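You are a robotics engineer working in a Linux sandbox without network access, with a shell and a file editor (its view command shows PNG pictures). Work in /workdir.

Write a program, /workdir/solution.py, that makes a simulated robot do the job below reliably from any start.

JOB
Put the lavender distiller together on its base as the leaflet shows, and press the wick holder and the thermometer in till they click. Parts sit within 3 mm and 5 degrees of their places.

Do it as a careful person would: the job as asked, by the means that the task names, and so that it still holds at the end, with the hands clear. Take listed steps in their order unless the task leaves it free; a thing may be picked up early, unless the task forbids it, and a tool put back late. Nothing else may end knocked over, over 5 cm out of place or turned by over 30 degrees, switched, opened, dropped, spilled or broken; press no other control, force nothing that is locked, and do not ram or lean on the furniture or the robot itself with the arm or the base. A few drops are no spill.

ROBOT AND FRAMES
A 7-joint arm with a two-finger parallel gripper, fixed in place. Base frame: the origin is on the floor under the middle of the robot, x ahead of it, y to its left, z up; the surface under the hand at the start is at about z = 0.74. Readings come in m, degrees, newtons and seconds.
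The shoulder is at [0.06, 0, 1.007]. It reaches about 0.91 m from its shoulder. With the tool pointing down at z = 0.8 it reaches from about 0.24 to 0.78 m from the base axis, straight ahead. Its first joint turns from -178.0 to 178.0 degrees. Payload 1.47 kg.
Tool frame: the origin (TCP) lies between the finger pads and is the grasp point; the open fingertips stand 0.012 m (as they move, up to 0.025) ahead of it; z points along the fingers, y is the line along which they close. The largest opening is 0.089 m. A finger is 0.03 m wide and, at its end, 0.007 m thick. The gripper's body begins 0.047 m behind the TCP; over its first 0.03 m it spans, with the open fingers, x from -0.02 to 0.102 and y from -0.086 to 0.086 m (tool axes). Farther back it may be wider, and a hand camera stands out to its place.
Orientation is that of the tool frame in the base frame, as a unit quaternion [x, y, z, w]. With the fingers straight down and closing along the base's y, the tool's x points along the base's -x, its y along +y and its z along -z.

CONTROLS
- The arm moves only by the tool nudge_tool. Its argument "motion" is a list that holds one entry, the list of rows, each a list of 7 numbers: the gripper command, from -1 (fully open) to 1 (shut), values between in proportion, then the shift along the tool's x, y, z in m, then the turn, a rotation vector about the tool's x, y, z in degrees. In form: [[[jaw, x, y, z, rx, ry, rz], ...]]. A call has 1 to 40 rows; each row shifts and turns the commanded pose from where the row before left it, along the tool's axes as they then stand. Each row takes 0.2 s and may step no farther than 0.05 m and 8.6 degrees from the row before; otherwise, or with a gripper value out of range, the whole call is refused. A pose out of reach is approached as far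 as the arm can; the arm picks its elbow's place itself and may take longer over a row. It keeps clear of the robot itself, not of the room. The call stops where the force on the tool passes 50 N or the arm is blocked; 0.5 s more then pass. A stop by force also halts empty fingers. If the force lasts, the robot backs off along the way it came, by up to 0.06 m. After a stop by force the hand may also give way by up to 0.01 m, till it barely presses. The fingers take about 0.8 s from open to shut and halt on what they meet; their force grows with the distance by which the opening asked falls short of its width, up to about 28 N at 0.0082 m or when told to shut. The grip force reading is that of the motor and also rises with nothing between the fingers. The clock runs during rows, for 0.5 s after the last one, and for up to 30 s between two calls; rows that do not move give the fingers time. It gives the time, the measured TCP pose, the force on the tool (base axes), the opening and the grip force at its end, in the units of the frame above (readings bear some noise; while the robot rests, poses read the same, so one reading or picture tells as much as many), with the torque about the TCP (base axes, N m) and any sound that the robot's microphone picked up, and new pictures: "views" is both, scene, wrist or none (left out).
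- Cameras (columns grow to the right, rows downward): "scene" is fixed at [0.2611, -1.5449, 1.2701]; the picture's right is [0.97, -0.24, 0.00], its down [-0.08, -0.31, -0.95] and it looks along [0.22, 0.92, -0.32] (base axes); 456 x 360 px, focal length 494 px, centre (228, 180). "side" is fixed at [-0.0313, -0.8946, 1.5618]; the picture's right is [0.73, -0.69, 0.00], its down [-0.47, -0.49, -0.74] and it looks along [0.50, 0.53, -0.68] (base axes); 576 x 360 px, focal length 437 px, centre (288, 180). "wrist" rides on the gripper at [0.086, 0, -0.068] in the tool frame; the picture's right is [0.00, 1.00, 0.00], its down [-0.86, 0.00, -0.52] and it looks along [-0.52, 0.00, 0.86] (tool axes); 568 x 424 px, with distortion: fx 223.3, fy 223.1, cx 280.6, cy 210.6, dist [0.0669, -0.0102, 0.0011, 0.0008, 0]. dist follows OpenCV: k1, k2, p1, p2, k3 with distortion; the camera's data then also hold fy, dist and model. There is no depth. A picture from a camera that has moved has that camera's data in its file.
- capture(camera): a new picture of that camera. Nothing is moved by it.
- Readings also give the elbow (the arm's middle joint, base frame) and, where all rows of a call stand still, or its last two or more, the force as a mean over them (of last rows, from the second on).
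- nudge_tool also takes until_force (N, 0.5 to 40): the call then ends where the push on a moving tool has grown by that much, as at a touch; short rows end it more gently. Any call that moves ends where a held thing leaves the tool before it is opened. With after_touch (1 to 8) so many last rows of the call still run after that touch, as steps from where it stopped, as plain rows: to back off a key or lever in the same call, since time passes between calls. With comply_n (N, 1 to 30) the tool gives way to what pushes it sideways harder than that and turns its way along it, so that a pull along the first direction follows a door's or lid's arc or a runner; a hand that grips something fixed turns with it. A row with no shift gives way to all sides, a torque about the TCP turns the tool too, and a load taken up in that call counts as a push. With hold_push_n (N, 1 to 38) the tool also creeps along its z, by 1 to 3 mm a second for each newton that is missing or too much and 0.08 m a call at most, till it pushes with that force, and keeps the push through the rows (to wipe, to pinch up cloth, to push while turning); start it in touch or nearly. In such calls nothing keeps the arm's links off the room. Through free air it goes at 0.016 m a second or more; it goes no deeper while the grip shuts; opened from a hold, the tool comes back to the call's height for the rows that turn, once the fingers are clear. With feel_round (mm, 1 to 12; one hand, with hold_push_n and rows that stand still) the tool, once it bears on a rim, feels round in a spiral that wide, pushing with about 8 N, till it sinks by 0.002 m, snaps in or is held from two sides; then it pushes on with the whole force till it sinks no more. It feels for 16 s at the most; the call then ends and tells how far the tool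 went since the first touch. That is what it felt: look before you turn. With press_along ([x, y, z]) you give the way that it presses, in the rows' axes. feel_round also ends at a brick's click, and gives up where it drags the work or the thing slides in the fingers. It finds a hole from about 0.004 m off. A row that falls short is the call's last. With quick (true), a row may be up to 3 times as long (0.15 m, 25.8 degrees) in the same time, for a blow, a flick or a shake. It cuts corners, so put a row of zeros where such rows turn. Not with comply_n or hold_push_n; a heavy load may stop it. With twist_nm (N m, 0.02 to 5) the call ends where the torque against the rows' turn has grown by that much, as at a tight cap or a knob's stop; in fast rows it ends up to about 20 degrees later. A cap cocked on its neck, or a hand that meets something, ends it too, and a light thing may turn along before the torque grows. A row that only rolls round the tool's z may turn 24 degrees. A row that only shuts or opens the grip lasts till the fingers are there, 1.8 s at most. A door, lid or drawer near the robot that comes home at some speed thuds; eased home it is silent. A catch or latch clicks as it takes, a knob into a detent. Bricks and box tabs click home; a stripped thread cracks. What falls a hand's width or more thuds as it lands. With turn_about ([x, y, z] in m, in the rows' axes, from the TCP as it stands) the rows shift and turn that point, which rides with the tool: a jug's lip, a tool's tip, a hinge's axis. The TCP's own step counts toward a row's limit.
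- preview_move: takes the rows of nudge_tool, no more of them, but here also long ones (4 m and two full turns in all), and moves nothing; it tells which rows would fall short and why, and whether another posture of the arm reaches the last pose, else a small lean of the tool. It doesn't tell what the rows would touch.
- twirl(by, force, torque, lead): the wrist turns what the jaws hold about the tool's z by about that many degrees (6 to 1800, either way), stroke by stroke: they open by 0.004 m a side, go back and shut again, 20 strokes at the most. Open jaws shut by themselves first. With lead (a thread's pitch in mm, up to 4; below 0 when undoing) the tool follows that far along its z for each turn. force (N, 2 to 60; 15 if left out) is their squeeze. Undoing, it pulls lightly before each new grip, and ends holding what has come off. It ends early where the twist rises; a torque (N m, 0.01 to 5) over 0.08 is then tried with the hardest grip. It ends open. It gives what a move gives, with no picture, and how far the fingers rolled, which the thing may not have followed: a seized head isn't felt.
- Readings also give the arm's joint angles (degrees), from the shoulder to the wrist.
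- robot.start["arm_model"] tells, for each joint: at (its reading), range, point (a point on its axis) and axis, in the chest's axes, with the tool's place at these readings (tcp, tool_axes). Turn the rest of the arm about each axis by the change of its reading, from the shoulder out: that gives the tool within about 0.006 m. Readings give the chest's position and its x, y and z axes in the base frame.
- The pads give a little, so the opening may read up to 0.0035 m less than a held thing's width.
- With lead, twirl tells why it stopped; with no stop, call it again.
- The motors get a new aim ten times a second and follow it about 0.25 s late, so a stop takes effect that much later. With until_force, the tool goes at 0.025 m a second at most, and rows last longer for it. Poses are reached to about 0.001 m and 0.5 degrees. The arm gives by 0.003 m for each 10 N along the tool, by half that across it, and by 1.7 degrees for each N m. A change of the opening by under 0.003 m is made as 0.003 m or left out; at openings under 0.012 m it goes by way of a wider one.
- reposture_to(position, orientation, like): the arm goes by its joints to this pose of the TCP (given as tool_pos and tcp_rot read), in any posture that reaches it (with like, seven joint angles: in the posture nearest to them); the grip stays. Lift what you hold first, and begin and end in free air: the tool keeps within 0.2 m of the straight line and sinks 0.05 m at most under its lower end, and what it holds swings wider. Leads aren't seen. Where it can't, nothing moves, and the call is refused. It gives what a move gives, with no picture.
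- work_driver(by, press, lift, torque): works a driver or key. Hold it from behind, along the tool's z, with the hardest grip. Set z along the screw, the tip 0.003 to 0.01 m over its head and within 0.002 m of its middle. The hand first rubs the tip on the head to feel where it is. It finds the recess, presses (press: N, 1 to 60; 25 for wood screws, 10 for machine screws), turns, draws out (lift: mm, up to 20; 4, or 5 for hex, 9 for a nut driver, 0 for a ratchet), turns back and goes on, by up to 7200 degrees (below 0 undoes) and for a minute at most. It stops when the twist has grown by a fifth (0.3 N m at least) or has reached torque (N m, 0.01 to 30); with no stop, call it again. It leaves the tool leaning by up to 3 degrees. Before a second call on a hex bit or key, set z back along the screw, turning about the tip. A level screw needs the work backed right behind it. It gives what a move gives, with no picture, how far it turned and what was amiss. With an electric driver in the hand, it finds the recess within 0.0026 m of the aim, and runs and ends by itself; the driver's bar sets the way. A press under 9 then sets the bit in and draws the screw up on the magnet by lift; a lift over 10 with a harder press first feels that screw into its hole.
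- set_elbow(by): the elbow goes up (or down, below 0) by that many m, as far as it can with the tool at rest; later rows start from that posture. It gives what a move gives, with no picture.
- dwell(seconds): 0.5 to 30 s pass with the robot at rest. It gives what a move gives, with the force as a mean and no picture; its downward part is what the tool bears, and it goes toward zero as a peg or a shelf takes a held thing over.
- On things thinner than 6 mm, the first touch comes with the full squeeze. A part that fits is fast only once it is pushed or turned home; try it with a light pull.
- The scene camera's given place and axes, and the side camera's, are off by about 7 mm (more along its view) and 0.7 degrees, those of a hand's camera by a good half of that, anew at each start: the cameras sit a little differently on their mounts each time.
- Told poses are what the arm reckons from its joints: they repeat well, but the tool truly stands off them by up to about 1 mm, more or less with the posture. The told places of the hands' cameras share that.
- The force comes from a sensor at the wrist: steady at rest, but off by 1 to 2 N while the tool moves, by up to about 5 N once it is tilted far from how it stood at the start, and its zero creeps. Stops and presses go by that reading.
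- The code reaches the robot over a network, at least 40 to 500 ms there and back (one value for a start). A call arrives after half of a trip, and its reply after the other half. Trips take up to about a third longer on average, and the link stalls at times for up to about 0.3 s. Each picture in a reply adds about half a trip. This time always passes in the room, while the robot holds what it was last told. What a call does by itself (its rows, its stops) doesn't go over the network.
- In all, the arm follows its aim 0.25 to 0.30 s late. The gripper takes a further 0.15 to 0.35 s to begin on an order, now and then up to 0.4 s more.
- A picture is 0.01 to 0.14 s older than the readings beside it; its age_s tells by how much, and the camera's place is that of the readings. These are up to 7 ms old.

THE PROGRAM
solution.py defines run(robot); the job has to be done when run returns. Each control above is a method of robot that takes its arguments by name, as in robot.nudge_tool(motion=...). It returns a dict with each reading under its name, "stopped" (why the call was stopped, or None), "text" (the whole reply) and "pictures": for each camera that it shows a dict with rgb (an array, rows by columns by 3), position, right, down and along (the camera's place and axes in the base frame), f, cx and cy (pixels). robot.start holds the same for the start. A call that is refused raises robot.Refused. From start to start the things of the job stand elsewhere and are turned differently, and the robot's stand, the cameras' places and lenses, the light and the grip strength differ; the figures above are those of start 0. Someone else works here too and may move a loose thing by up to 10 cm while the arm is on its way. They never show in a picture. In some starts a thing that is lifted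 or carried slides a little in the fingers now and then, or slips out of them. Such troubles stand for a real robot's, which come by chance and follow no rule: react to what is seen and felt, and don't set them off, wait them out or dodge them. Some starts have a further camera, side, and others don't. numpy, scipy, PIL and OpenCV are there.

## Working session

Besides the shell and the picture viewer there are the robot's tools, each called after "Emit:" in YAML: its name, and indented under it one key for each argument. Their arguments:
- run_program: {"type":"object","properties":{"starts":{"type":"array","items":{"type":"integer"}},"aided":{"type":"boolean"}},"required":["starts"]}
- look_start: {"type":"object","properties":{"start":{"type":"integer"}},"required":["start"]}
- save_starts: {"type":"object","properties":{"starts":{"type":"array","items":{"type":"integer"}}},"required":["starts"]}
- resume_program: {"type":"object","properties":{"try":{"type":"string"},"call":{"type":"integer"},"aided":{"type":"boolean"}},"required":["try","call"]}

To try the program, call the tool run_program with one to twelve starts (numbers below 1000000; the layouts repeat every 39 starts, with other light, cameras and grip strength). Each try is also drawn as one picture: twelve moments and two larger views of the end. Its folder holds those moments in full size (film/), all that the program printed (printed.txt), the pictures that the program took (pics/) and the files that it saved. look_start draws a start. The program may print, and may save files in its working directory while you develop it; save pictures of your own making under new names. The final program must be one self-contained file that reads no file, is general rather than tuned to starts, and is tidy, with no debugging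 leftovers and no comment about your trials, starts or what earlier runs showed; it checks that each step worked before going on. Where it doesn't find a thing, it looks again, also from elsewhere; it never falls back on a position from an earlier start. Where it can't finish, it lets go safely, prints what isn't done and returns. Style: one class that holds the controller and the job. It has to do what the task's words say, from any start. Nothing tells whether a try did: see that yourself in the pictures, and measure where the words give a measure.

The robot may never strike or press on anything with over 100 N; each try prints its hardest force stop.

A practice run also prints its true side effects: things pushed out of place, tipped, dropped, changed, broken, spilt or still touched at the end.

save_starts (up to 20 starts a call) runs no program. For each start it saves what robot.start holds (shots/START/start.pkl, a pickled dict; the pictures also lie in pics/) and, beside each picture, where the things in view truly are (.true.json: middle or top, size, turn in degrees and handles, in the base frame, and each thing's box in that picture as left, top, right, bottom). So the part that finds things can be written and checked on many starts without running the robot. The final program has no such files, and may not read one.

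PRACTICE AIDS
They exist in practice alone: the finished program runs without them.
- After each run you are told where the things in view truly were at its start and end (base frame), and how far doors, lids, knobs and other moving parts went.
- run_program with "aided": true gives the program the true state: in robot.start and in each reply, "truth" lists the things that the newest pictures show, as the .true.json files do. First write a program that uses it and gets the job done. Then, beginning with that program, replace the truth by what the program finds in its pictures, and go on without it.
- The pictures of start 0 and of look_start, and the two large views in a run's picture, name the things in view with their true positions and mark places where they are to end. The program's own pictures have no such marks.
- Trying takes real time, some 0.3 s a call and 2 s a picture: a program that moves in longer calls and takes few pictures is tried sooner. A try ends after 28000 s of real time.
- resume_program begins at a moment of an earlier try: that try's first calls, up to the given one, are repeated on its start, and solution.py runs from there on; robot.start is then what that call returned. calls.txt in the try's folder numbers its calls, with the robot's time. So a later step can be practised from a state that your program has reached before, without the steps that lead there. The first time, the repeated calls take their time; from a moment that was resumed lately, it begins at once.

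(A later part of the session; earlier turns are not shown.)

```bash
cd /workdir/dev; cat p1_geo.py; cat t_q.py; cat t_plan.py; cat t_dbg.py
```

```text
"""Assembles the lavender distiller on its base, in the order of the leaflet."""

from functools import lru_cache
from itertools import product
from types import SimpleNamespace

import cv2
import numpy as np
from numpy.linalg import inv, norm
from scipy.spatial import ConvexHull, cKDTree
from scipy.spatial.transform import Rotation

MM = 0.001
TABLE = 0.74
OPEN = 0.089
HEADROOM = 0.118
UP = np.array([0.0, 0.0, 1.0])
DOWN = np.diag([-1.0, 1.0, -1.0, 1.0])


# ---------------------------------------------------------------- poses

def unit(v):
    return v / np.maximum(norm(v, axis=-1, keepdims=True), 1e-12)


def pose(position=(0, 0, 0), axes=np.eye(3)):
    T = np.eye(4)
    T[:3, :3], T[:3, 3] = axes, position
    return T


def turn(axis, degrees):
    return pose(axes=Rotation.from_euler(axis, degrees, degrees=True).as_matrix())


def shifted(T, shift):
    T = np.array(T)
    T[..., :3, 3] += shift
    return T


def raised(T, height):
    return shifted(T, np.multiply.outer(height, UP))


def apply(T, points):
    return points @ T[:3, :3].T + T[:3, 3]


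def swung(T, pivot, shift, rotvec):
    """T turned about the point pivot, then shifted."""
    R = Rotation.from_rotvec(rotvec).as_matrix()
    return pose(pivot + shift - R @ pivot, R) @ T


def angle(a, b):
    return np.degrees(np.arctan2(norm(np.cross(a, b)), a @ b))


def heading(v):
    return np.degrees(np.arctan2(v[..., 1], v[..., 0]))


def polar(radius, degrees, z=0.0):
    return np.array([radius * np.cos(np.radians(degrees)), radius * np.sin(np.radians(degrees)), z])


def spaced(a, b, step):
    """Midpoints of equal pieces of at most about step between a and b."""
    n = max(1, round(norm(np.subtract(b, a)) / step))
    return np.add(a, np.multiply.outer((np.arange(n) + 0.5) / n, np.subtract(b, a)))


# ---------------------------------------------------------------- solids (given in mm)

# The shades that each material shows: three tints, relative to the table's, and the spread of each.
SHADES = {
    'table': [(0, 0, 0, .025, .02, .12), (-.03, -.02, -.45, .04, .03, .3)],
    'wood': [(.41, -.19, -.43, .03, .05, .15), (.43, -.36, -.77, .05, .14, .25)],
    'slate': [(.13, .18, -.56, .03, .03, .2), (.06, .15, -1.03, .1, .08, .4)],
    'copper': [(.48, -.25, -.39, .15, .12, .3), (.68, -1.05, -1.25, .2, .22, .25), (.68, -.6, -.6, .12, .18, .3),
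               (1.15, -.55, -1.5, .2, .3, .35)],
    'brass': [(.27, -.33, -.3, .09, .13, .33), (.5, -1.15, -1.12, .16, .28, .25), (.4, -.69, -.35, .06, .18, .3)],
    'iron': [(-.05, -.08, -1.4, .17, .11, .35), (.19, .08, -1, .08, .06, .25)],
    'steel': [(.14, .05, -.33, .05, .035, .3), (.16, .13, .02, .04, .05, .18), (.04, .02, -.35, .04, .03, .3)],
    'white': [(.19, .09, .11, .04, .03, .25)],
    'violet': [(.26, .45, -.35, .06, .12, .3), (.12, .17, -.15, .05, .06, .2)],
    'glass': [(.08, .08, -.05, .03, .04, .15)],
}
MATERIALS = list(SHADES)


def lathe(profile, at=(0, 0, 0), sharp=np.inf):
    """A turned solid. The profile runs from below over the outside to the top: 'material r,z r,z ...'.

    Its edges show in pictures up to the distance sharp.
    """
    points, stuff, current = [], [], None
    for word in profile.split():
        if word in MATERIALS:
            current = MATERIALS.index(word)
        else:
            points.append([float(x) * MM for x in word.split(',')])
            stuff.append(current)
    return SimpleNamespace(kind='lathe', points=np.array(points), stuff=np.array(stuff[1:]),
                           frame=pose(np.multiply(at, MM)), sharp=sharp * MM)


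def block(material, low, high, lean=0):
    return SimpleNamespace(kind='block', points=np.array([low, high]) * MM,
                           stuff=np.array([MATERIALS.index(material)]), frame=turn('y', lean), sharp=np.inf)


def tube(material, radius, *path):
    """A round bar along a path, kept as a chain of balls."""
    path = np.array(path) * MM
    chain = np.vstack([spaced(a, b, 0.7 * radius * MM) for a, b in zip(path, path[1:])])
    return SimpleNamespace(kind='tube', points=chain, radius=radius * MM,
                           stuff=np.array([MATERIALS.index(material)]), frame=np.eye(4), sharp=np.inf)


def thirds(radius, x=0):
    return [polar(radius, a) + [x, 0, 0] for a in (90, 210, 330)]


def legs(radius, x, low, high):
    return [tube('iron', 3, p + UP * (low + 2), p + UP * high) for p in thirds(radius, x)]


SHAPES = {
    'leaflet': [block('white', (0, -211, 0), (3, 211, 305), lean=30)],
    'base': [block('wood', (-144.5, -74.5, 0), (144.5, 74.5, 15.5)),
             lathe('iron 39.6,64.7 49.7,64.7 49.7,71.7 39.6,71.7 39.6,64.7', (-75, 0, 0)),
             lathe('brass 26.8,15.8 26.8,20.4 23.8,20.4 23.8,15.8', (-75, 0, 0)),
             lathe('brass 23,15.8 23,20.8 19.6,20.8 19.6,15.8', (75, 0, 0)),
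             *[lathe('brass 8.4,15.8 8.4,27.8 5.1,27.8 5.1,15.8', p) for p in thirds(43, 75)],
             *legs(44.7, -75, 16, 65)],
    'rack': [block('slate', (-107.2, -19.8, 0), (107.2, 19.8, 20))],
    'cradle': [block('slate', (-92.8, -15.6, 0), (92.8, 15.6, 6)), block('slate', (-88, -13, 6), (-62, 13, 78)),
               block('slate', (62, -13, 6), (88, 13, 18))],
    'burner': [lathe('brass 0,0 21.6,0 21.6,16 9,20.3 9,28.9 5.8,28.9 5.8,18.5 0,18.5')],
    'flask': [lathe('violet 18,8.5 18,25.4'), lathe('glass 0,0 17.7,0 17.7,30 9,42 9,56 0,56', sharp=170)],
    'wick holder': [lathe('steel 0,0 4.7,0 4.7,8.3 9,8.3 9,17.6 2.9,17.6 2.9,23 0,23')],
    'funnel': [lathe('steel 0,0 4.1,0 4.1,11 8,11 17,24 17,31.2 15.3,31.2 15.3,26 7,14 0,14')],
    'pot': [lathe('copper 0,0 36,0 36,4 48.9,11 56.5,23 55.2,39.5 53,51 41.4,61.6 27.6,69 27.6,73 '
                  'brass 27.6,85 25,85 25,73 copper 19.5,73 19.5,66 0,5')],
    'stand': [lathe('iron 35.8,92 47.6,92 47.6,101.9 35.8,101.9 35.8,92'), *legs(42.8, 0, 0, 93)],
    'sieve': [lathe('steel 0,0 23.8,0 23.8,2.3 5.2,2.3 5.2,21 0,21')],
    'bucket': [lathe('copper 0,0 34.5,0 34.5,5 41.6,5 41.6,77.6 39,77.6 39,5.5 5,5.5 5,0'),
               lathe('brass 41.6,15 42.4,17 41.6,19', sharp=0),
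               lathe('brass 41.6,68.5 42.4,70.5 41.6,72.5', sharp=0)],
    'column': [lathe('brass 15,0 23.3,0 23.3,8.5 27.6,8.5 27.6,12.3 copper 25.5,12.3 25.5,56 28,56 28,59.8 '
                     'brass 28,71.9 25.1,71.9 25.1,59 copper 20.3,59 20.3,12 15,12')],
    'worm': [lathe('copper 0,0 3.5,0 3.5,18 brass 13.2,18 13.2,21.2 0,21.2'),
             lathe('copper 4.4,74 4.4,98 brass 10.3,98 10.3,115 7.9,115 7.9,101 0,101'),
             tube('copper', 3.2, *[polar(23.9, 134 + 36 * (z - 50), z) for z in np.arange(30, 73, 0.25)])],
    'basket': [lathe('violet 0,0 18.3,0 18.3,36.5 steel 23.6,36.5 23.6,38.4 18.9,38.4 violet 5.2,38.4 '
                     'steel 5.2,55.9 0,55.9')],
    'lid': [lathe('brass 11.2,0 37.3,0 37.3,5.5 42.9,5.5 42.9,8.8 16,8.8 16,21.7 11.2,21.7 11.2,0')],
    'helmet': [lathe('brass 0,0 23.2,0 23.2,8.7 27.5,8.7 27.5,12.6 copper 26.2,12.6 34.4,21.2 38.2,27 34.9,40.5 '
                     '25.5,46.8 10.4,53 brass 10.4,69.7 8,69.7 8,56 0,56')],
    'swan neck': [tube('copper', 4.8, (-75, 0, 84), (-74.5, 0, 90), (-70, 0, 97.5), (-63, 0, 101), (-34, 0, 101),
                       (-28, 0, 98), (67, 0, 51.5), (73, 0, 46.5), (75, 0, 40), (75, 0, 35)),
                  lathe('brass 0,60 4.8,60 4.8,84', (-75, 0, 0)), lathe('brass 0,0 4.8,0 4.8,35', (75, 0, 0)),
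                  lathe('brass 0,65.5 6.9,65.5 6.9,90 4.4,90 4.4,79 0,79', (25.5, 0, 0))],
    'thermometer': [lathe('steel 0,0 3.6,0 3.6,10 copper 6.2,10 6.2,16.3 white 6.2,51.5 0,51.5')],
}


def hit(solid, origin, rays):
    """For rays from one origin, in the solid's frame: the parameter of the first hit and its material."""
    with np.errstate(all='ignore'):
        if solid.kind == 'block':
            a, b = (solid.points[:, None] - origin) / rays
            enter, leave = np.minimum(a, b).max(1), np.maximum(a, b).min(1)
            t = np.where((enter <= leave) & (enter > 0), enter, np.inf)[:, None]
        elif solid.kind == 'tube':
            balls, length = solid.points - origin, norm(rays, axis=1)[:, None]
            along = rays @ balls.T / length
            t = (along - np.sqrt(solid.radius ** 2 - (balls ** 2).sum(1) + along ** 2)) / length
            t = np.where(t > 0, t, np.inf).min(1, keepdims=True)
        else:
            (r, z), (dr, dz) = solid.points[:-1].T, np.diff(solid.points, axis=0).T
            dz = np.where(np.abs(dz) < 2e-5, 2e-5, dz)
            r0, r1 = r + dr / dz * (origin[2] - z), dr / dz * rays[:, 2:]
            a = (rays[:, :2] ** 2).sum(1)[:, None] - r1 ** 2
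            b = (rays[:, :2] @ origin[:2])[:, None] - r0 * r1
            root = np.sqrt(b * b - a * (origin[:2] @ origin[:2] - r0 ** 2))
            t = np.full(a.shape, np.inf)
            for s in ((-b - root) / a, (-b + root) / a):
                share = (origin[2] + s * rays[:, 2:] - z) / dz
                t = np.where((share >= 0) & (share <= 1) & (s > 0) & (s < t), s, t)
    return t.min(1), solid.stuff[t.argmin(1)]


def cast(solids, T, origin, rays):
    """First hits of rays on a thing that stands at T, and their materials. Glass counts as far behind all else."""
    first, stuff = np.full(len(rays), np.inf), np.zeros(len(rays), int)
    for solid in solids:
        back = inv(T @ solid.frame)
        t, material = hit(solid, apply(back, origin), rays @ back[:3, :3].T)
        t += 100 * (material == MATERIALS.index('glass'))
        first, stuff = np.minimum(t, first), np.where(t < first, material, stuff)
    return first, stuff


def outline(solid, eye, step):
    """Points, tangents and normals of the creases and contours that a solid shows to the eye."""
    points, pieces = solid.points, []
    if solid.kind == 'tube':
        along = unit(np.gradient(points, axis=0))
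        side = unit(np.cross(along, points - eye))
        pieces = [(points + s * solid.radius * side, along, s * side) for s in (-1, 1)]
    elif solid.kind == 'block':
        for k, axis in enumerate(np.eye(3)):
            for signs in ((-1, -1), (-1, 1), (1, -1), (1, 1)):
                out = np.roll((0, *signs), k)
                start = np.where(out > 0, points[1], points[0])
                line = spaced(start, start + axis * (points[1] - points[0]), 2 * step)
                pieces.append((line, axis + 0 * line, unit(out) + 0 * line))
    else:
        faces = unit(np.diff(points, axis=0)[:, ::-1] * [1, -1])
        distance, bearing = max(norm(eye[:2]), 1e-9), np.arctan2(eye[1], eye[0])
        for k, (r, z) in enumerate(points):
            a, b = max(k - 1, 0), min(k, len(faces) - 1)
            phi = np.linspace(0, 2 * np.pi, int(2 * np.pi * r / step), endpoint=False)
            front = [faces[j, 0] * (distance * np.cos(phi - bearing) - r) + faces[j, 1] * (eye[2] - z) > 0
                     for j in (a, b)]
            crease = a == b or faces[a] @ faces[b] < 0.8 or solid.stuff[a] != solid.stuff[b]
            phi = phi[(front[0] | front[1]) if crease else (front[0] ^ front[1])]
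            radial, out = np.column_stack([np.cos(phi), np.sin(phi), 0 * phi]), unit(faces[a] + faces[b])
            pieces.append((radial * r + UP * z, np.cross(UP, radial), radial * out[0] + UP * out[1]))
        for a, b, (nr, nz) in zip(points, points[1:], faces):
            cosine = (a[0] - nz / nr * (eye[2] - a[1])) / distance if nr > 1e-3 else 1
            if abs(cosine) < 1:
                for sign in (-1, 1):
                    plane = np.array([polar(1, np.degrees(bearing + sign * np.arccos(cosine))), UP])
                    line = spaced(a, b, step) @ plane
                    pieces.append((line, unit(b - a) @ plane + 0 * line, [nr, nz] @ plane + 0 * line))
    return [np.vstack(column) for column in zip(*pieces)]


def skin(solid, step):
    """Points on a solid's surface, in its thing's frame, and their materials."""
    points, pieces = solid.points, []
    if solid.kind == 'tube':
        along = unit(np.gradient(points, axis=0))
        side = unit(np.cross(along, [0.05, 1, 0]))
        ring = [points + solid.radius * (np.cos(a) * side + np.sin(a) * np.cross(along, side))
                for a in np.arange(8) * np.pi / 4]
        pieces = [(np.stack(ring, 1)[::max(1, int(step / solid.radius))].reshape(-1, 3), solid.stuff[0])]
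    elif solid.kind == 'block':
        ticks = [np.linspace(a, b, 2 + int((b - a) / step)) for a, b in points.T]
        grid = np.stack(np.meshgrid(*ticks), -1).reshape(-1, 3)
        pieces = [(grid[((grid == points[0]) | (grid == points[1])).any(1)], solid.stuff[0])]
    else:
        for a, b, stuff in zip(points, points[1:], solid.stuff):
            for r, z in np.linspace(a, b, 2 + int(norm(b - a) / step)):
                phi = np.linspace(0, 2 * np.pi, 1 + int(2 * np.pi * r / step), endpoint=False)
                pieces.append((np.column_stack([r * np.cos(phi), r * np.sin(phi), z + 0 * phi]), stuff))
    return (apply(solid.frame, np.vstack([p for p, _ in pieces])),
            np.concatenate([np.full(len(p), stuff) for p, stuff in pieces]))


@lru_cache(None)
def cloud(name, step=0.003):
    return np.vstack([skin(solid, step)[0] for solid in SHAPES[name]])


@lru_cache(None)
def samples(name):
    """Some points spread at random over the lower part of a thing, and their materials."""
    points, stuff = [np.concatenate(column) for column in zip(*[skin(solid, 0.003) for solid in SHAPES[name]])]
    chosen = np.random.default_rng(0).permutation(np.flatnonzero(points[:, 2] < HEADROOM))[:150]
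    return points[chosen], stuff[chosen]


@lru_cache(None)
def middle(name):
    return (cloud(name).min(0) + cloud(name).max(0)) / 2


@lru_cache(None)
def extent(name):
    return norm(cloud(name) - middle(name), axis=1).max()


def grounded(name, T):
    """The pose T, shifted so that the thing has its middle over the origin and its lowest point at no height."""
    return shifted(T, [*-apply(T, middle(name))[:2], -apply(T, cloud(name))[:, 2].min()])


@lru_cache(None)
def rests(name):
    """The ways in which a part can lie on a flat top, upright first."""
    points = cloud(name)
    section = np.column_stack([norm(points[:, :2], axis=1), points[:, 2]])
    section = np.vstack([section, section * [-1, 1]])
    hull, weight, tilts = ConvexHull(section), np.array([0, points[:, 2].mean()]), {0}
    for (i, j), (nr, nz, _) in zip(hull.simplices, hull.equations):
        edge, tilt = section[j] - section[i], abs(round(np.degrees(np.arctan2(nr, -nz))))
        if tilt > 20 and (nr > 0 or tilt == 180) and -0.1 < (weight - section[i]) @ edge / (edge @ edge) < 1.1:
            tilts.add(tilt)
    ways = {'stand': [np.eye(4), turn('y', 77) @ turn('z', -30), turn('y', 180)],
            'swan neck': [np.eye(4), turn('x', 88), turn('x', -88)]}.get(name, [turn('y', a) for a in sorted(tilts)])
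    return [grounded(name, T) for T in ways]


# ---------------------------------------------------------------- the hand (tool frame)

def tip(width):
    """How far the fingertips stand ahead of the TCP at an opening."""
    return np.sqrt(0.055 ** 2 - (width / 2 - 0.009) ** 2) - 0.030


def finger_boxes(inner, outer):
    """Boxes (low and high corner) that the fingers sweep between two openings."""
    front, back, y0, y1 = max(tip(inner), tip(outer)), min(tip(inner), tip(outer)), inner / 2, outer / 2
    right = np.array([[[-0.015, y0, back - 0.018], [0.015, y1 + 0.007, front]],
                      [[-0.015, y0, back - 0.040], [0.015, y1 + 0.012, front - 0.017]],
                      [[-0.016, y0 + 0.002, back - 0.074], [0.016, y1 + 0.036, front - 0.045]]])
    return np.concatenate([right, np.sort(right * [1, -1, 1], axis=1)])


def body_boxes(width):
    side = width / 2 + 0.042
    return np.array([[[-0.021, -side, -0.100], [0.021, side, -0.047]],
                     [[-0.042, -0.052, -0.290], [0.042, 0.052, -0.077]],
                     [[-0.061, -0.022, -0.137], [-0.035, 0.022, -0.095]],
                     [[0.020, -0.025, -0.125], [0.104, 0.025, -0.047]]])


@lru_cache(None)
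def hand_points(inner, outer):
    """Points on the hand while its fingers move between two openings."""
    boxes = [(box, 0.006) for box in finger_boxes(inner, outer)] + [(box, 0.012) for box in body_boxes(outer)]
    return np.vstack([skin(block('iron', *box / MM), spacing)[0] for box, spacing in boxes])


def corners(boxes):
    pick = np.array(np.meshgrid(*[(0, 1)] * 3)).reshape(3, -1).T
    return np.where(pick, boxes[:, None, 1], boxes[:, None, 0])


def box_gap(boxes, points):
    """Least signed distance between any of the boxes and any of the points near them."""
    points = points[((points > boxes[:, 0].min(0) - 0.003) & (points < boxes[:, 1].max(0) + 0.003)).all(1)]
    out = np.abs(points[:, None] - boxes.mean(1)) - (boxes[:, 1] - boxes[:, 0]) / 2
    return (norm(np.maximum(out, 0), axis=2) + np.minimum(out.max(2), 0)).min(initial=0.003)


# ---------------------------------------------------------------- pictures

def project(lens, points):
    """Pixels of points in the camera's frame; far outside the picture for points that it cannot show."""
    depth = np.maximum(points[..., 2], 1e-4)
    x, y = np.clip(points[..., 0] / depth, -1.7, 1.7), np.clip(points[..., 1] / depth, -1.4, 1.4)
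    k1, k2, p1, p2, k3 = lens.dist
    r = x * x + y * y
    gain = 1 + r * (k1 + r * (k2 + r * k3))
    return np.stack([lens.f[0] * (x * gain + 2 * p1 * x * y + p2 * (r + 2 * x * x)) + lens.centre[0],
                     lens.f[1] * (y * gain + p1 * (r + 2 * y * y) + 2 * p2 * x * y) + lens.centre[1]], -1)


def make_lens(picture):
    f, centre = (picture['f'], picture.get('fy', picture['f'])), (picture['cx'], picture['cy'])
    dist = [float(k) for k in picture.get('dist', np.zeros(5))]
    rows, columns = picture['rgb'].shape[:2]
    pixels = np.stack(np.meshgrid(np.arange(columns), np.arange(rows)), -1).astype(float)
    matrix = np.array([[f[0], 0, centre[0]], [0, f[1], centre[1]], [0, 0, 1]])
    flat = cv2.undistortPoints(pixels.reshape(-1, 1, 2), matrix, np.array(dist)).reshape(rows, columns, 2)
    return SimpleNamespace(f=f, centre=centre, dist=dist, size=np.array([columns, rows]),
                           rays=np.dstack([flat, np.ones((rows, columns))]))


def camera_pose(picture):
    axes = np.column_stack([picture['right'], picture['down'], picture['along']])
    return pose(picture['position'], Rotation.from_matrix(axes).as_matrix())


def cover(lens, point_sets, margin):
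    """Mask of the pixels that convex bodies cover, each given by points in the camera's frame."""
    mask = np.zeros(lens.size[::-1], np.uint8)
    for points in point_sets:
        if (points[:, 2] > 0.01).any():
            pixels = project(lens, points[points[:, 2] > 0.01])
            cv2.fillConvexPoly(mask, cv2.convexHull(np.round(pixels).astype(np.int32)), 1)
    return grown(mask, margin)


def pixel_index(lens, pixels):
    """Rows and columns for looking pixels up; those outside the picture fall on its border."""
    cells = np.clip(pixels + 0.5, 0, lens.size - 1).astype(int)
    return cells[..., 1], cells[..., 0]


def tints(rgb):
    """Per pixel: log red over green, log blue over green, and log brightness."""
    logs = np.log(cv2.GaussianBlur(rgb.astype(np.float32), (0, 0), 0.6) + 12)
    return np.dstack([logs[..., 0] - logs[..., 1], logs[..., 2] - logs[..., 1], logs.mean(2)])


def greenish(tint):
    red, blue, light = np.moveaxis(tint, 2, 0)
    return (red < -0.04) & (blue < 0.08) & (red + blue < -0.19) & (light > 4.0)


def beliefs(tint):
    """Per pixel and material: the log of how likely the pixel shows it, kept off zero."""
    tint = tint.reshape(-1, 3)
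    density = np.array([np.mean([np.exp(-0.5 * (((tint - shade[:3]) / shade[3:]) ** 2).sum(1)) / shade[3:].prod()
                                 for shade in np.float32(shades)], 0) for shades in SHADES.values()]).T
    return np.log(density / (density.sum(1, keepdims=True) + 0.5) + 0.03)


def clearance(mask):
    """The distance of each pixel from the nearest one of the mask."""
    return cv2.distanceTransform(np.uint8(~mask), cv2.DIST_L2, 5)


def grown(mask, margin):
    return cv2.dilate(mask.astype(np.uint8), np.ones((2 * margin + 1,) * 2, np.uint8)) > 0


def find_edges(image, pixels, normals, reach):
    """Offset along each normal to the likeliest edge within reach pixels, and a weight for its strength."""
    steps = np.arange(-reach - 1, reach + 1.01, 0.5)
    profile = 0
    for side in (-1, 0, 1):
        at = ((pixels + side * normals[:, ::-1] * [1, -1])[:, None] + steps[:, None] * normals[:, None]).astype('f4')
        profile = profile + cv2.remap(image, at[..., 0], at[..., 1], cv2.INTER_CUBIC,
                                      borderMode=cv2.BORDER_REPLICATE) / 3
    slope, steps = norm(profile[:, 2:] - profile[:, :-2], axis=2), steps[2:-2]
    before, at, after = slope[:, :-2], slope[:, 1:-1], slope[:, 2:]
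    merit = ((at >= before) & (at > after)) * np.minimum(at, 3) * np.exp(-0.5 * (steps / (0.6 * reach)) ** 2)
    best = np.arange(len(merit)), merit.argmax(1)
    bend = np.minimum(before[best] - 2 * at[best] + after[best], -1e-6)
    offset = steps[best[1]] + np.clip(0.25 * (before[best] - after[best]) / bend, -0.5, 0.5)
    return offset, (merit[best] > 0) * np.clip((at[best] - 0.3) / 1.2, 0, 1)
exec(open('t_sets.py').read())
np.set_printoptions(precision=1,suppress=True)
for n in ('stand','bucket'):
    for z in ZONES[n][:14]:
        pitch,aside,deep=np.multiply(z.styles[0],(1,MM,MM))
        T=z.frames[0]@turn('y',-pitch)@DOWN@pose((-aside,0,deep-tip(z.width)))
        f=finger_boxes(z.width+.003,z.width+.012); P=apply(inv(T),cloud(n,.001))
        c=apply(T,np.array([[-.015,0,tip(z.width)],[.015,0,tip(z.width)]]))*1e3
        print(n,np.array(z.styles[0]),'w %.1f'%(z.width*1e3),[round(float(box_gap(f[[k]],P)*1e3),1) for k in (0,1,3,4)],c[:,[0,2]].ravel())
exec(open('t_dbg.py').read())
def trial(s,verbose):
    D=setup(s)
    out=[];t0=time.time()
    todo=[(n,False) for n in STEPS]
    if s in WORM: todo=[('worm',True)]+todo
    for n,aside in todo:
        for k in range(4):
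            t=time.time()
            m=D.plan(n,D.at['base'][:3,3] if aside else None)
            if not m: out.append(f'FAIL {n}'); D.at[n]=D.goal(n); break
            held=inv(m.hold); sym=SYMMETRY.get(n,24)
            goals=(m.targets[:,None]@SPINS[::24//sym]).reshape(-1,4,4)
            c,p,q=D.stance(n,goals@m.hold,m.grasp.width,LEAVING,apply(held,cloud(n,.008)))
            k=c.argmin()
            D.state['joint angles']=m.posture; D.load=n; D.held=held; D.grasp=m.grasp
            way=D.route(q[k]); D.load=None
            lean=lambda T:int(angle(T[:3,2],-UP))
            if verbose: print(n,m.final,'cost %.1f'%m.grasp.cost,'lean',lean(m.perch),lean(p[k]),m.posture.round(),q[k].round(),'way',None if way is None else len(way),'%.1f %.1fs'%(c[k],time.time()-t))
            if way is None: out.append(f'NOWAY {n}')
            if lean(p[k])>17 or lean(m.perch)>17 or not m.final or m.grasp.cost>2: out.append(f'{n[:5]}{"" if m.final else "*"}:{lean(m.perch)}/{lean(p[k])}')
            D.at[n]=goals[k]
            if m.final or aside: break
        else: out.append(f'LOOP {n}')
    print(s,'%.0fs'%(time.time()-t0),' '.join(out),flush=True)
a=[int(x) for x in sys.argv[1:]]
for s in a: trial(s,len(a)==1)
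import sys,pickle,time
for f in ('p1_geo.py','p2_job.py','p3_arm.py','t_truth.py'): exec(open(f).read())
from lay import truth
WORM={1:(43,),22:(5,),35:(10,)}
def setup(s):
    d=pickle.load(open(f'../shots/{s}/start.pkl','rb')); D=Distiller(SimpleNamespace(start=d))
    th=truth(s); D.at=with_fixtures(true_poses(th.values()))
    if s in WORM:
        T=turn('z',WORM[s][0])@turn('y',90); T[:3,3]=np.array(th['copper worm']['centre'])-T[:3,:3]@[0,0,.0575]; D.at['worm']=T
    if s==38:
        T=turn('z',45)@turn('y',63); T[:3,3]=np.array(th['small funnel']['centre'])-T[:3,:3]@[0,0,.0156]; D.at['funnel']=T
    R=D.at['rack']@turn('z',90); D.at['leaflet']=R@pose((.42,-.25,0))
    if min(norm(apply(D.at['leaflet'],cloud('leaflet',.02))[:,:2]-T[:2,3],axis=1).min() for n,T in D.at.items() if n!='leaflet')<.09: D.at['leaflet']=R@pose((.5,-.25,0))
    pts=apply(R,np.array([[-.1,.74,0],[-.1,-.56,0],[.62,.74,0],[.62,-.56,0]])); i,j=cells(pts,5)
    g=np.zeros(D.ground.shape,np.uint8); cv2.fillConvexPoly(g,cv2.convexHull(np.column_stack([j,i]).astype(np.int32)),1); D.ground=g>0
    return D
```

```bash
cd /workdir/dev; cat p3_arm.py; cat p6_do.py
```

```text
class Distiller:
    """Controls the robot and puts the distiller together."""

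    def __init__(self, robot):
        self.robot, self.state = robot, dict(robot.start)
        model, chest = self.state['arm_model'], pose(self.state['chest position'], np.array(self.state['chest axes']).T)
        self.zero, self.limits = np.array(model['at']), np.array(model['range'])
        self.pivots, self.axes = apply(chest, np.array(model['point'])), unit(model['axis'] @ chest[:3, :3].T)
        self.flange = chest @ pose(model['tcp'], np.array(model['tool_axes']).T)
        self.lens, self.eye = make_lens(self.state['pictures']['wrist']), np.eye(4)
        self.mount = inv(self.tool) @ camera_pose(self.state['pictures']['wrist'])
        self.aim, self.opening, self.heard = self.tool, OPEN, ''
        self.at, self.missed, self.examined, self.done = {}, {}, set(), {}
        self.load, self.held, self.grasp, self.origin = None, None, None, None
        self.ground, self.table_tint = table_top(self.state['pictures'].values()), np.array([-0.2, -0.13, 5.1])
        self.maps = height_maps(np.zeros((1, 3)), TABLE + 0.26)

    # ------------------------------------------------------------ the arm's model

    def forward(self, postures):
        """Tool poses, joint points and joint axes for rows of joint angles."""
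        T, points, axes = np.tile(np.eye(4), (len(postures), 1, 1)), [], []
        for pivot, axis, angles in zip(self.pivots, self.axes, np.radians(postures - self.zero).T):
            points.append(T[:, :3, :3] @ pivot + T[:, :3, 3])
            axes.append(T[:, :3, :3] @ axis)
            R = Rotation.from_rotvec(np.outer(angles, axis)).as_matrix()
            T[:, :3, 3], T[:, :3, :3] = points[-1] - T[:, :3, :3] @ R @ pivot, T[:, :3, :3] @ R
        return T @ self.flange, np.stack(points, 1), np.stack(axes, 1)

    def inverse(self, tools, seeds=None):
        """Postures for tool poses, elbow up or near the seeds, and which of them the arm can take with ease."""
        if seeds is None:
            bearing = heading(tools[:, :3, 3] - 0.2 * tools[:, :3, 2] - self.pivots[0])
            q = np.tile([0.0, 10, 0, 90, 0, 80, 0], (len(tools), 1))
            q[:, 0], q[:, 6] = bearing, (bearing - heading(tools[:, :3, 1]) + 90) % 360 - 180
        else:
            q = np.array(seeds, float)
        free, busy = [0, 1, 3, 4, 5, 6], np.arange(len(tools))
        for _ in range(24):
            T, points, axes = self.forward(q[busy])
            twist = Rotation.from_matrix(tools[busy, :3, :3] @ np.swapaxes(T[:, :3, :3], 1, 2)).as_rotvec()
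            error = np.hstack([tools[busy, :3, 3] - T[:, :3, 3], 0.3 * twist])
            J = np.dstack([np.cross(axes, T[:, None, :3, 3] - points), 0.3 * axes])[:, free]
            change = np.degrees(np.linalg.solve(J @ np.swapaxes(J, 1, 2) + 1e-4 * np.eye(6), J @ error[..., None]))[..., 0]
            q[np.ix_(busy, free)] += change / np.maximum(np.abs(change).max(1, keepdims=True) / 25, 1)
            busy = busy[norm(error, axis=1) > 5e-4]
            if not len(busy):
                break
        if seeds is None:
            q = (q + 180) % 360 - 180
        good = ((q > self.limits[:, 0] + 10) & (q < self.limits[:, 1] - 10)).all(1) & (q[:, 3] > 46)
        good[busy] = False
        return q, good

    def arm_clear(self, postures):
        """Which postures keep forearm and wrist off the things, and the hand off the arm's own column."""
        tools, points, axes = self.forward(postures)
        balls = points[:, 4, None] - np.linspace(0, 0.34, 8)[:, None] * axes[:, 4, None]
        hand = np.swapaxes(tools[:, :3, :3] @ corners(body_boxes(OPEN)).reshape(-1, 3).T + tools[:, :3, 3:], 1, 2)
        column = norm(np.concatenate([hand, balls[:, :1]], 1)[..., :2] - self.pivots[0, :2], axis=2).min(1)
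        return (balls[..., 2] - 0.07 > self.maps.arm[cells(balls)]).all(1) & (column > 0.13)

    # ------------------------------------------------------------ moving

    @property
    def tool(self):
        return pose(self.state['tool_pos'], Rotation.from_quat(self.state['tcp_rot']).as_matrix())

    @property
    def posture(self):
        return np.array(self.state['joint angles'])

    def call(self, control, **arguments):
        """Runs a control and tells whether it ran to its end."""
        try:
            reply = getattr(self.robot, control)(**arguments)
        except self.robot.Refused as refusal:
            raise Trouble(f'{control} was refused: {refusal}') from refusal
        self.state.update(reply)
        self.heard += str(reply.get('heard', ''))
        if reply['stopped']:
            self.aim = self.tool
        if self.load and self.state['gripper_width'] < max(self.grasp.width - 0.008, 0.001):
            name, self.load = self.load, None
            self.lose(name, self.tool[:3, 3])
            raise Trouble(f'the {name} slipped out of the fingers')
        return not reply['stopped']

    def glide(self, *legs, **options):
        """Moves the tool in straight legs, each a pose and a length of step. Tells whether nothing stopped it."""
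        start, rows, jaw = self.aim, [], 1 - 2 * self.opening / OPEN
        for target, stride in legs:
            way, start, self.aim = inv(self.aim) @ target, self.aim, target
            spin = Rotation.from_matrix(way[:3, :3]).as_rotvec(degrees=True)
            n = min(int(max(norm(way[:3, 3]) / stride, norm(spin) / 5)) + 1, 40 // len(legs))
            shifts = Rotation.from_rotvec(np.outer(np.arange(n) / -n, spin), degrees=True).apply(way[:3, 3])
            rows += [[float(x) for x in (jaw, *shift / n, *spin / n)] for shift in shifts]
        if self.call('nudge_tool', motion=[rows], **options):
            return True
        line = unit((target - start)[:3, 3])
        on_line = shifted(target, line * ((self.tool - target)[:3, 3] @ line))
        if norm((on_line - self.tool)[:3]) < 0.02 and norm((on_line - self.tool)[:3, 3]) < 0.0015:
            self.aim = on_line
        return False

    def set_fingers(self, opening):
        self.opening = min(opening, OPEN)
        self.glide((self.aim, 1))

    def carried(self):
        """Points on the hand and on what it holds, in the tool's frame."""
        hand = hand_points(*[round(self.grasp.width if self.load else self.opening, 3)] * 2)
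        return np.vstack([hand, apply(self.held, cloud(self.load, 0.008))]) if self.load else hand

    def update_maps(self, without=None):
        things = [apply(T, cloud(name)) for name, T in self.at.items() if name != without]
        self.maps = height_maps(np.vstack([np.zeros((1, 3))] + things))

    def rise(self):
        """Goes straight up, as far as the arm can, until hand and load are above everything near them."""
        lift = depth_in(self.maps.loose, self.aim[None], self.carried()).max() + 0.012
        if lift > 0.008:
            self.glide((raised(self.aim, min(lift, 0.02)), 0.005), (raised(self.aim, lift), 0.02))

    def above(self, posture, lift):
        """A posture that holds the tool higher, drawn in toward the robot as far as that takes."""
        tool = self.forward(posture[None])[0][0]
        inward = polar(-1, heading(tool[:3, 3] - self.pivots[0]))
        shifts = np.outer([0, 0.03, 0.06, 0.1, 0.15, 0.22], inward) + UP * lift
        q, good = self.inverse(shifted([tool] * len(shifts), shifts), [posture] * len(shifts))
        return q[good.argmax()] if good.any() else posture

    def route(self, end):
        """Postures that lead to the posture end without coming near anything, or None."""
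        start, points = self.posture, self.carried()
        for first, last in sorted(product((0, 0.05, 0.11, 0.18, 0.26), repeat=2), key=sum):
            corners_ = [start, self.above(start, first), self.above(end, last), end]
            path = np.vstack([spaced(a, b, 2.0) for a, b in zip(corners_, corners_[1:])])
            depth = depth_in(self.maps.loose, self.forward(path)[0], points).max(1)
            if (depth <= max(depth[0], depth[-1], -0.005) + 0.003).all() and self.arm_clear(path).all():
                pieces = [np.linspace(a, b, 1 + int(np.ceil((np.abs(b - a) / STRIDES).max() - 0.02)))[1:]
                          for a, b in zip(corners_, corners_[1:])]
                return np.vstack(pieces)[:-1]
        return None

    def travel(self, target, posture):
        """Takes the tool through free air to a pose."""
        self.rise()
        way = self.route(posture)
        if way is None:
            raise Trouble('there is no free way for the arm')
        for T, q in [*zip(self.forward(way)[0] if len(way) else [], way), (target, posture)]:
            if not self.call('reposture_to', position=T[:3, 3].tolist(), like=q.tolist(),
                             orientation=Rotation.from_matrix(T[:3, :3]).as_quat().tolist()):
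                raise Trouble(f'the arm was stopped: {self.state["stopped"]}')
            self.aim = T

    # ------------------------------------------------------------ planning

    def stance(self, name, tools, width, play, load, margin=0.0003):
        """For tool poses at which a part is taken or left: cost (infinite if unfit), and pose and posture above."""
        hand = hand_points(width, width + play)
        cost, perches, postures = lean_cost(name, tools, width + play), tools.copy(), np.zeros((len(tools), 7))
        wrists = tools[:, :3, 3] - 0.247 * tools[:, :3, 2]
        k = np.flatnonzero((cost < np.inf) & (norm(wrists - self.pivots[0], axis=1) < 0.712))
        for points in (hand[::23], hand):
            k = k[depth_in(self.maps.tight, tools[k], points).max(1) < -margin]
        fit = np.zeros(len(tools), bool)
        if len(k):
            lift = depth_in(self.maps.loose, tools[k], np.vstack([hand, load])).max(1)
            perches[k] = raised(tools[k], np.maximum(lift + 0.012, 0.03))
            low, fit[k] = self.inverse(tools[k])
            postures[k], good = self.inverse(perches[k], low)
            fit[k] &= good & self.arm_clear(low) & (np.abs(postures[k] - low).max(1) < 50)
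            crowded = (depth_in(self.maps.near, tools[k], hand) > -0.004).sum(1)
            strain = (low[:, 6] / 200) ** 2 + (low[:, 4] / 130) ** 2 + np.exp((46 - postures[k, 3]) / 6)
            cost[k] += np.sqrt(crowded) / 15 + strain
        return np.where(fit, cost, np.inf), perches, postures

    def match(self, name, sources, targets):
        """The easiest way to take a part from one of the poses sources to one of the poses targets, or None."""
        period, best, least = 24 // SYMMETRY.get(name, 24), None, np.inf
        bounds = [g.cost + sum(lean_cost(name, poses[0] @ g.tools, g.width + LEAVING).min() for poses in (sources, targets))
                  for g in grasps(name)]
        for bound, grasp in sorted(zip(bounds, grasps(name)), key=lambda pair: pair[0]):
            if bound >= least - (0.5 if best else 0):
                break
            own, ends = apply(inv(grasp.tools[0]), cloud(name, 0.008)), {}
            sides = [('take', sources, TAKING), ('leave', targets, LEAVING)]
            for side, poses, play in sorted(sides, key=lambda side: len(side[1])):
                tools = (poses[:, None] @ grasp.tools).reshape(-1, 4, 4)
                ends[side] = tools, *self.stance(name, tools, grasp.width, play, own)
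                if ends[side][1].min() == np.inf:
                    break
            else:
                tools, costs, perches, postures = ends['take']
                onward = ends['leave'][1].reshape(-1, period).min(0)
                total = grasp.cost + (costs.reshape(-1, period) + onward).ravel()
                k = total.argmin()
                if total[k] < least:
                    least = total[k]
                    best = SimpleNamespace(grasp=grasp, source=sources[k // 24], hold=grasp.tools[k % 24],
                                           perch=perches[k], posture=postures[k], targets=targets,
                                           sources=sources[total.reshape(-1, 24).min(1) < least + 2])
        return best

    def spots(self, name, rest, turns, shun=None):
        """Poses for a part in the given rest on free patches of the table, well away from the point shun."""
        points = np.array([polar(r, a, TABLE) for r in np.arange(0.3, 0.64, 0.02) for a in range(-120, 121, 3)])
        points += self.pivots[0] * [1, 1, 0]
        usable = (clearance(~self.ground)[cells(points, 5)] > 8) & (shun is None or norm(points - shun, axis=1) > 0.22)
        room, chosen = clearance(self.maps.tight > TABLE + 0.002)[cells(points)] * CELL * usable, []
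        needed = 0.035 + norm(apply(rest, cloud(name))[:, :2], axis=1).max()
        for k in np.argsort(-room):
            if room[k] > needed and len(chosen) < 24 and all(norm(points[k] - p) > 0.055 for p in chosen):
                chosen.append(points[k])
        if not chosen:
            raise Trouble('there is no free patch on the table')
        return np.array([pose(p) @ turn('z', 360 * k / turns) @ rest for p in chosen for k in range(turns)])

    def stages(self, name, tilt):
        """Sets of poses that bring a part with some tilt nearer to its place, the best first."""
        yield self.goal(name)[None]
        for rest in rests(name):
            upright = rest[2, 2] > 0.99
            if angle(rest[:3, 2], UP) < tilt - 30 and (name not in TOP_HEAVY if upright else tilt > 100):
                yield self.spots(name, rest, 1 if upright else 12)

    def plan(self, name, shun=None):
        """The next move for a part: toward its place, else to a free patch from which it can go on, else None.

        With shun, the part is only to be moved away from that point.
        """
        self.update_maps(without=name)
        here, move = self.at[name][None], None
        tilt = angle(here[0, :3, 2], UP)
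        stages, rest = list(self.stages(name, tilt)), grounded(name, here[0])
        for targets in stages if shun is None else ():
            move = move or self.match(name, here, targets)
        for targets in stages if tilt > 30 or name not in TOP_HEAVY else ():
            later = None if move else self.match(name, self.spots(name, rest, 12, shun), targets)
            move = move or later and self.match(name, here, later.sources)
        if move:
            move.final = move.targets is stages[0]
        return move

    def goal(self, name):
        """Where a part belongs, given how the parts that take it stand."""
        T, guides = self.at['base'] @ STEPS[name].place, STEPS[name].guides
        pairs = np.array([(apply(self.at[on], at), apply(T, own)) for on, at, own in guides if on in self.at])
        if len(pairs) == 2:
            theirs, ours = heading(pairs[1] - pairs[0])
            T = swung(T, T[:3, 3], 0, UP * np.radians(theirs - ours))
        return shifted(T, (pairs[:, 0] - pairs[:, 1]).mean(0) * [1, 1, 0]) if len(pairs) else T

    # ------------------------------------------------------------ taking and leaving parts

    def headroom(self, name, tool):
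        """How far a tool pose has to be raised for the fingers to be clear over a part."""
        return apply(self.at[name], cloud(name))[:, 2].max() + 0.008 - apply(tool, self.carried())[:, 2].min()

    def sight(self, name, move, loose):
        """Takes one more look at a part that is to be taken, and gives the tool's pose in the part's frame."""
        view = self.look()
        self.watch(view)
        if not self.refine(name, [view], loose):
            self.lose(name, self.at[name][:3, 3])
            raise Trouble(f'the {name} is not where it was')
        planned = move.source @ move.hold
        hold = min(move.grasp.tools, key=lambda T: norm((self.at[name] @ T - planned)[:3, :3]))
        error = (self.at[name] @ hold - planned)[:3]
        if norm(error[:, 3]) > 0.006 or norm(error[:, :3]) > 0.3:
            raise Trouble(f'the {name} stands otherwise than it seemed')
        return hold

    def pick(self, name, move):
        """Takes a part and lifts it clear."""
        self.update_maps()
        self.rise()
        self.set_fingers(move.grasp.width + TAKING)
        self.travel(move.perch, move.posture)
        hold = self.sight(name, move, 3)
        entry = gate(name, self.at[name] @ hold)
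        over = self.headroom(name, entry)
        if not self.glide((raised(entry, over), 0.02), until_force=6):
            raise Trouble(f'the hand met something on its way to the {name}')
        hold = self.sight(name, move, 1)
        target = self.at[name] @ hold
        entry = gate(name, target)
        self.glide((raised(entry, over), 0.02), (raised(entry, 0.003), 0.003), (target, 0.002), until_force=3.5)
        if norm((self.tool - target)[:3, 3]) > 0.003:
            self.examined.discard(name)
            raise Trouble(f'the fingers came down on the {name}')
        self.set_fingers(0)
        self.note('width', name, self.state['gripper_width'], move.grasp.width)
        if not -0.0045 < self.state['gripper_width'] - move.grasp.width < 0.002:
            self.set_fingers(move.grasp.width + TAKING)
            self.examined.discard(name)
            raise Trouble(f'the fingers missed the {name}')
        self.origin = self.at.pop(name)
        error = inv(self.tool) @ self.origin @ hold
        self.load, self.grasp = name, move.grasp
        self.held = pose(error[:3, 3] * [1, 0, 1]) @ turn('y', np.degrees(error[0, 2])) @ inv(hold)
        self.update_maps()
        self.rise()
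        if self.check_load(self.look()) > max(0.003, self.grasp.depth - 0.005):
            raise Trouble(f'the {name} is about to slide out of the fingers')

    def berth(self, targets):
        """The easiest of the poses targets, or of their like, to take the load to, and the pose and posture above it."""
        name = self.load
        goals = (targets[:, None] @ SPINS[::24 // SYMMETRY.get(name, 24)]).reshape(-1, 4, 4)
        for margin in (0.0003, -0.003, -0.008):
            costs, perches, postures = self.stance(name, goals @ inv(self.held), self.grasp.width, LEAVING,
                                                   apply(self.held, cloud(name, 0.008)), margin)
            k = (costs + np.abs(postures - self.posture).max(1) / 400).argmin()
            if costs[k] < np.inf:
                return goals[k], perches[k], postures[k]
        raise Trouble(f'the {name} cannot be set down as it is held')

    def lower(self, target, entry):
        """Lowers the tool to a pose, softly for the last stretch entry. Gives the height at which it was stopped."""
        height = self.aim[2, 3] - target[2, 3]
        legs = (raised(target, height), 0.01), (raised(target, min(height, entry + 0.004)), 0.02)
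        return self.sink(target) if self.glide(*legs, until_force=5) else self.tool[2, 3] - target[2, 3]

    def sink(self, target):
        """Goes down to a little under a pose until something bears the load. Gives the height over the pose."""
        self.glide((raised(target, self.aim[2, 3] - target[2, 3]), 0.002), (raised(target, -0.004), 0.0015), until_force=3.5)
        self.note('sink', self.load, (self.tool - target)[:3, 3], self.state['ft_force'], self.state['moment'])
        return self.tool[2, 3] - target[2, 3]

    def insert(self, name, goal):
        """Lowers the load into its place, feeling round for the opening where it catches."""
        target, step = goal @ inv(self.held), STEPS[name]
        rim, self.heard = step.rims[0], ''
        height = self.lower(target, step.rims[-1])
        for k, offset in enumerate(FEELING):
            if step.click and height < rim + 0.001:
                self.press((10,))
                height = self.tool[2, 3] - target[2, 3]
            if height < (rim - 0.003 if step.click else min(rim - 0.0018, 0.008) if k > 6 else min(rim / 2, 0.0035)):
                return
            self.glide((raised(self.aim, height - (self.aim - target)[2, 3] + 0.002), 0.005))
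            if k % 7 == 0:
                self.check_load(self.look())
                target = goal @ inv(self.held)
            height = self.sink(shifted(target, offset))
        raise Trouble(f'the {name} does not go in')

    def press(self, forces):
        """Pushes down, harder and harder, until a click is heard, and tells whether it was.

        The rows lean the way in which the joints give under the push, so that the tool stays over its spot.
        """
        start, posture = self.aim, self.posture
        (tool,), (points,), (axes,) = self.forward(posture[None])
        levers = np.cross(axes, tool[:3, 3] - points)[:, 2]
        for force in forces:
            if not self.clicked:
                half = 0.005 + 0.0002 * force
                way = self.forward((posture - np.degrees(levers * half / (levers @ levers)))[None])[0][0] @ inv(tool)
                self.glide((raised(way @ start, -half), 0.0012), until_force=force)
                start = raised(start, (self.tool - start)[2, 3])
                self.note('press', self.load, force, (self.tool - start)[:3, 3], self.heard, self.tool[2, 3], self.state['ft_force'])
                self.glide((start, 0.004))
        return self.clicked

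    @property
    def clicked(self):
        return 'snap' in self.heard or 'click' in self.heard

    def press_home(self, name):
        """Presses a part that sits in its opening with the fingertips."""
        click = STEPS[name].click
        slope, face = self.aim[2, 0], apply(self.at[name], UP * click.face)
        edge = np.array([-0.014 * np.sign(slope) * (abs(slope) > 0.05), 0, tip(click.gap)])
        target = shifted(self.aim, face - apply(self.aim, edge))
        over = raised(target, apply(self.at[name], cloud(name))[:, 2].max() - face[2] + 0.008)
        self.opening = click.gap
        self.glide((raised(self.aim, max((over - self.aim)[2, 3], 0)), 0.006))
        self.glide((over, 0.006), until_force=5)
        if abs(self.sink(target) - 0.003) < 0.0065:
            self.press((26, 35))

    def release(self, goal):
        """Opens the fingers and draws them off the part, upward. Gives a view of what they left."""
        name, self.load = self.load, None
        self.at[name] = shifted(goal, (self.tool @ self.held - goal)[:3, 3] * [1, 1, 0])
        self.set_fingers(self.grasp.width + (TAKING if name == 'swan neck' else LEAVING))
        away = gate(name, self.aim)
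        self.glide((away, 0.006), (raised(away, max(self.headroom(name, away), 0)), 0.006))
        self.update_maps()
        return self.look()

    def step_back(self):
        """Takes the hand up and gives a view from there."""
        self.rise()
        return self.look()

    def approach(self, targets):
        """Carries the load over the easiest of the poses targets. Gives that pose and a view from there."""
        goal, perch, posture = self.berth(targets)
        self.travel(perch, posture)
        view = self.look()
        self.check_load(view)
        return goal, view

    def set_down(self, targets):
        """Leaves the load at one of the poses targets, off its place."""
        name = self.load
        goal, _ = self.approach(targets)
        self.lower(goal @ inv(self.held), 0.012 if name in IN_HOLDER else 0.004)
        view = self.release(goal)
        if name in TINY:
            self.examined.discard(name)
        elif not self.refine(name, [view, self.step_back()], 2):
            self.lose(name, goal[:3, 3])

    def install(self, name):
        """Leaves the load at its place in the distiller."""
        planned, step = self.goal(name), STEPS[name]
        goal, view = self.approach(planned[None])
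        if not (self.refine('base', [view], 0.6) or self.refine('base', [view], 3)):
            self.lose('base', self.at['base'][:3, 3])
            raise Trouble('the base is not where it was')
        for on in {guide[0] for guide in step.guides} - {'base'}:
            self.refine(on, [view], 0.6)
        goal = self.goal(name) @ inv(planned) @ goal
        self.insert(name, goal)
        if step.click:
            self.press(step.click.pushes)
        views = [self.release(goal)]
        for _ in range(3 if step.click else 0):
            if not self.clicked:
                self.press_home(name)
        views.append(self.step_back())
        self.note('placed', name, goal, *self.fit(name, self.at[name], views, (2, 2, 3, 3, 3, 1), None, (5, 4, 3, 2, 2)))
        if not self.refine(name, views, 1.5):
            self.examine(name)
        if not self.in_place(name):
            raise Trouble(f'the {name} did not stay in its place')
        if step.click and not self.clicked:
            raise Lost(f'the {name} does not click')
        self.done[name] = inv(self.at['base']) @ self.at[name]

    def in_place(self, name):
        """Whether a part stands where it belongs, as far as the pictures can tell."""
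        T, goal = self.at[name], self.goal(name)
        off = apply(T, middle(name)) - apply(goal, middle(name))
        return norm(off[:2]) < 0.0035 and abs(off[2]) < 0.003 and angle(T[:3, 2], goal[:3, 2]) < 5

    def examine(self, name):
        """Looks at a part from three sides, to learn how it rests."""
        self.update_maps()
        if not self.identify(name, self.circle(apply(self.at[name], middle(name)), 0.2)):
            self.lose(name, self.at[name][:3, 3])
            raise Trouble(f'the {name} is not where it seemed to be')
        self.examined.add(name)

    # ------------------------------------------------------------ the job

    def on_base(self):
        """The loose parts that lie on the base or reach over it."""
        board = SHAPES['base'][0].points[1, :2]
        return [name for name in STEPS if name in self.at and name not in self.done
                and (np.abs(apply(inv(self.at['base']) @ self.at[name], cloud(name))[:, :2]) < board - 0.004).all(1).any()]

    def in_the_way(self, name):
        """The nearest of the loose parts that keep the hand from a part."""
        others = [other for other in STEPS if other in self.at and other not in (name, *self.done, *IN_HOLDER)]
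        others.sort(key=lambda other: norm((self.at[other] - self.at[name])[:2, 3]) - extent(other))
        known = self.at
        try:
            for count in range(1, min(len(others), 3) + 1):
                self.at = {other: T for other, T in known.items() if other not in others[:count]}
                if self.plan(name):
                    return others[count - 1]
        finally:
            self.at = known
        raise Lost(f'the {name} cannot be taken where it is')

    def next_move(self, name):
        """The part to move next on the way to mounting the named one, and how."""
        for other in self.on_base():
            move = other != name and self.plan(other, shun=self.at['base'][:3, 3])
            if move:
                return other, move
        part, move = name, self.plan(name)
        if not move:
            part = self.in_the_way(name)
            move = self.plan(part, shun=self.at[name][:3, 3])
        if not move:
            raise Lost(f'the {name} cannot be taken where it is')
        return part, move

    def advance(self, name):
        """Does the next thing that brings a part toward its place."""
        if self.load:
            self.set_down(self.origin[None])
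        if self.missed or name not in self.at:
            self.find(name)
        if name not in self.examined:
            self.examine(name)
        part, move = self.next_move(name)
        self.note('plan', part, move)
        self.pick(part, move)
        if move.final:
            self.install(part)
        else:
            self.set_down(move.targets)

    def mount_part(self, name):
        for _ in range(14):
            try:
                self.advance(name)
            except Trouble as trouble:
                print(f'{name}: {trouble}')
            if name in self.done:
                return
        raise Lost(f'the {name} could not be mounted')

    def retire(self):
        """Puts down what is still held and takes the hand clear of everything."""
        try:
            if self.load:
                self.set_down(self.origin[None])
        except Trouble as trouble:
            print(trouble)
        if self.load:
            goal = self.tool @ self.held
            self.glide((raised(self.aim, TABLE - goal[2, 3] - 0.02), 0.02), until_force=4)
            self.release(self.tool @ self.held)
        self.rise()
        self.glide((raised(self.aim, 0.03), 0.02))

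    def run(self):
        try:
            self.survey()
            for name in STEPS:
                self.mount_part(name)
        except (Trouble, Lost) as trouble:
            print(trouble)
        try:
            self.retire()
        except Trouble as trouble:
            print(trouble)
        left = [name for name in STEPS if name not in self.done]
        print('Not done: ' + ', '.join(left) if left else 'The distiller is assembled.')


def run(robot):
    Distiller(robot).run()
```

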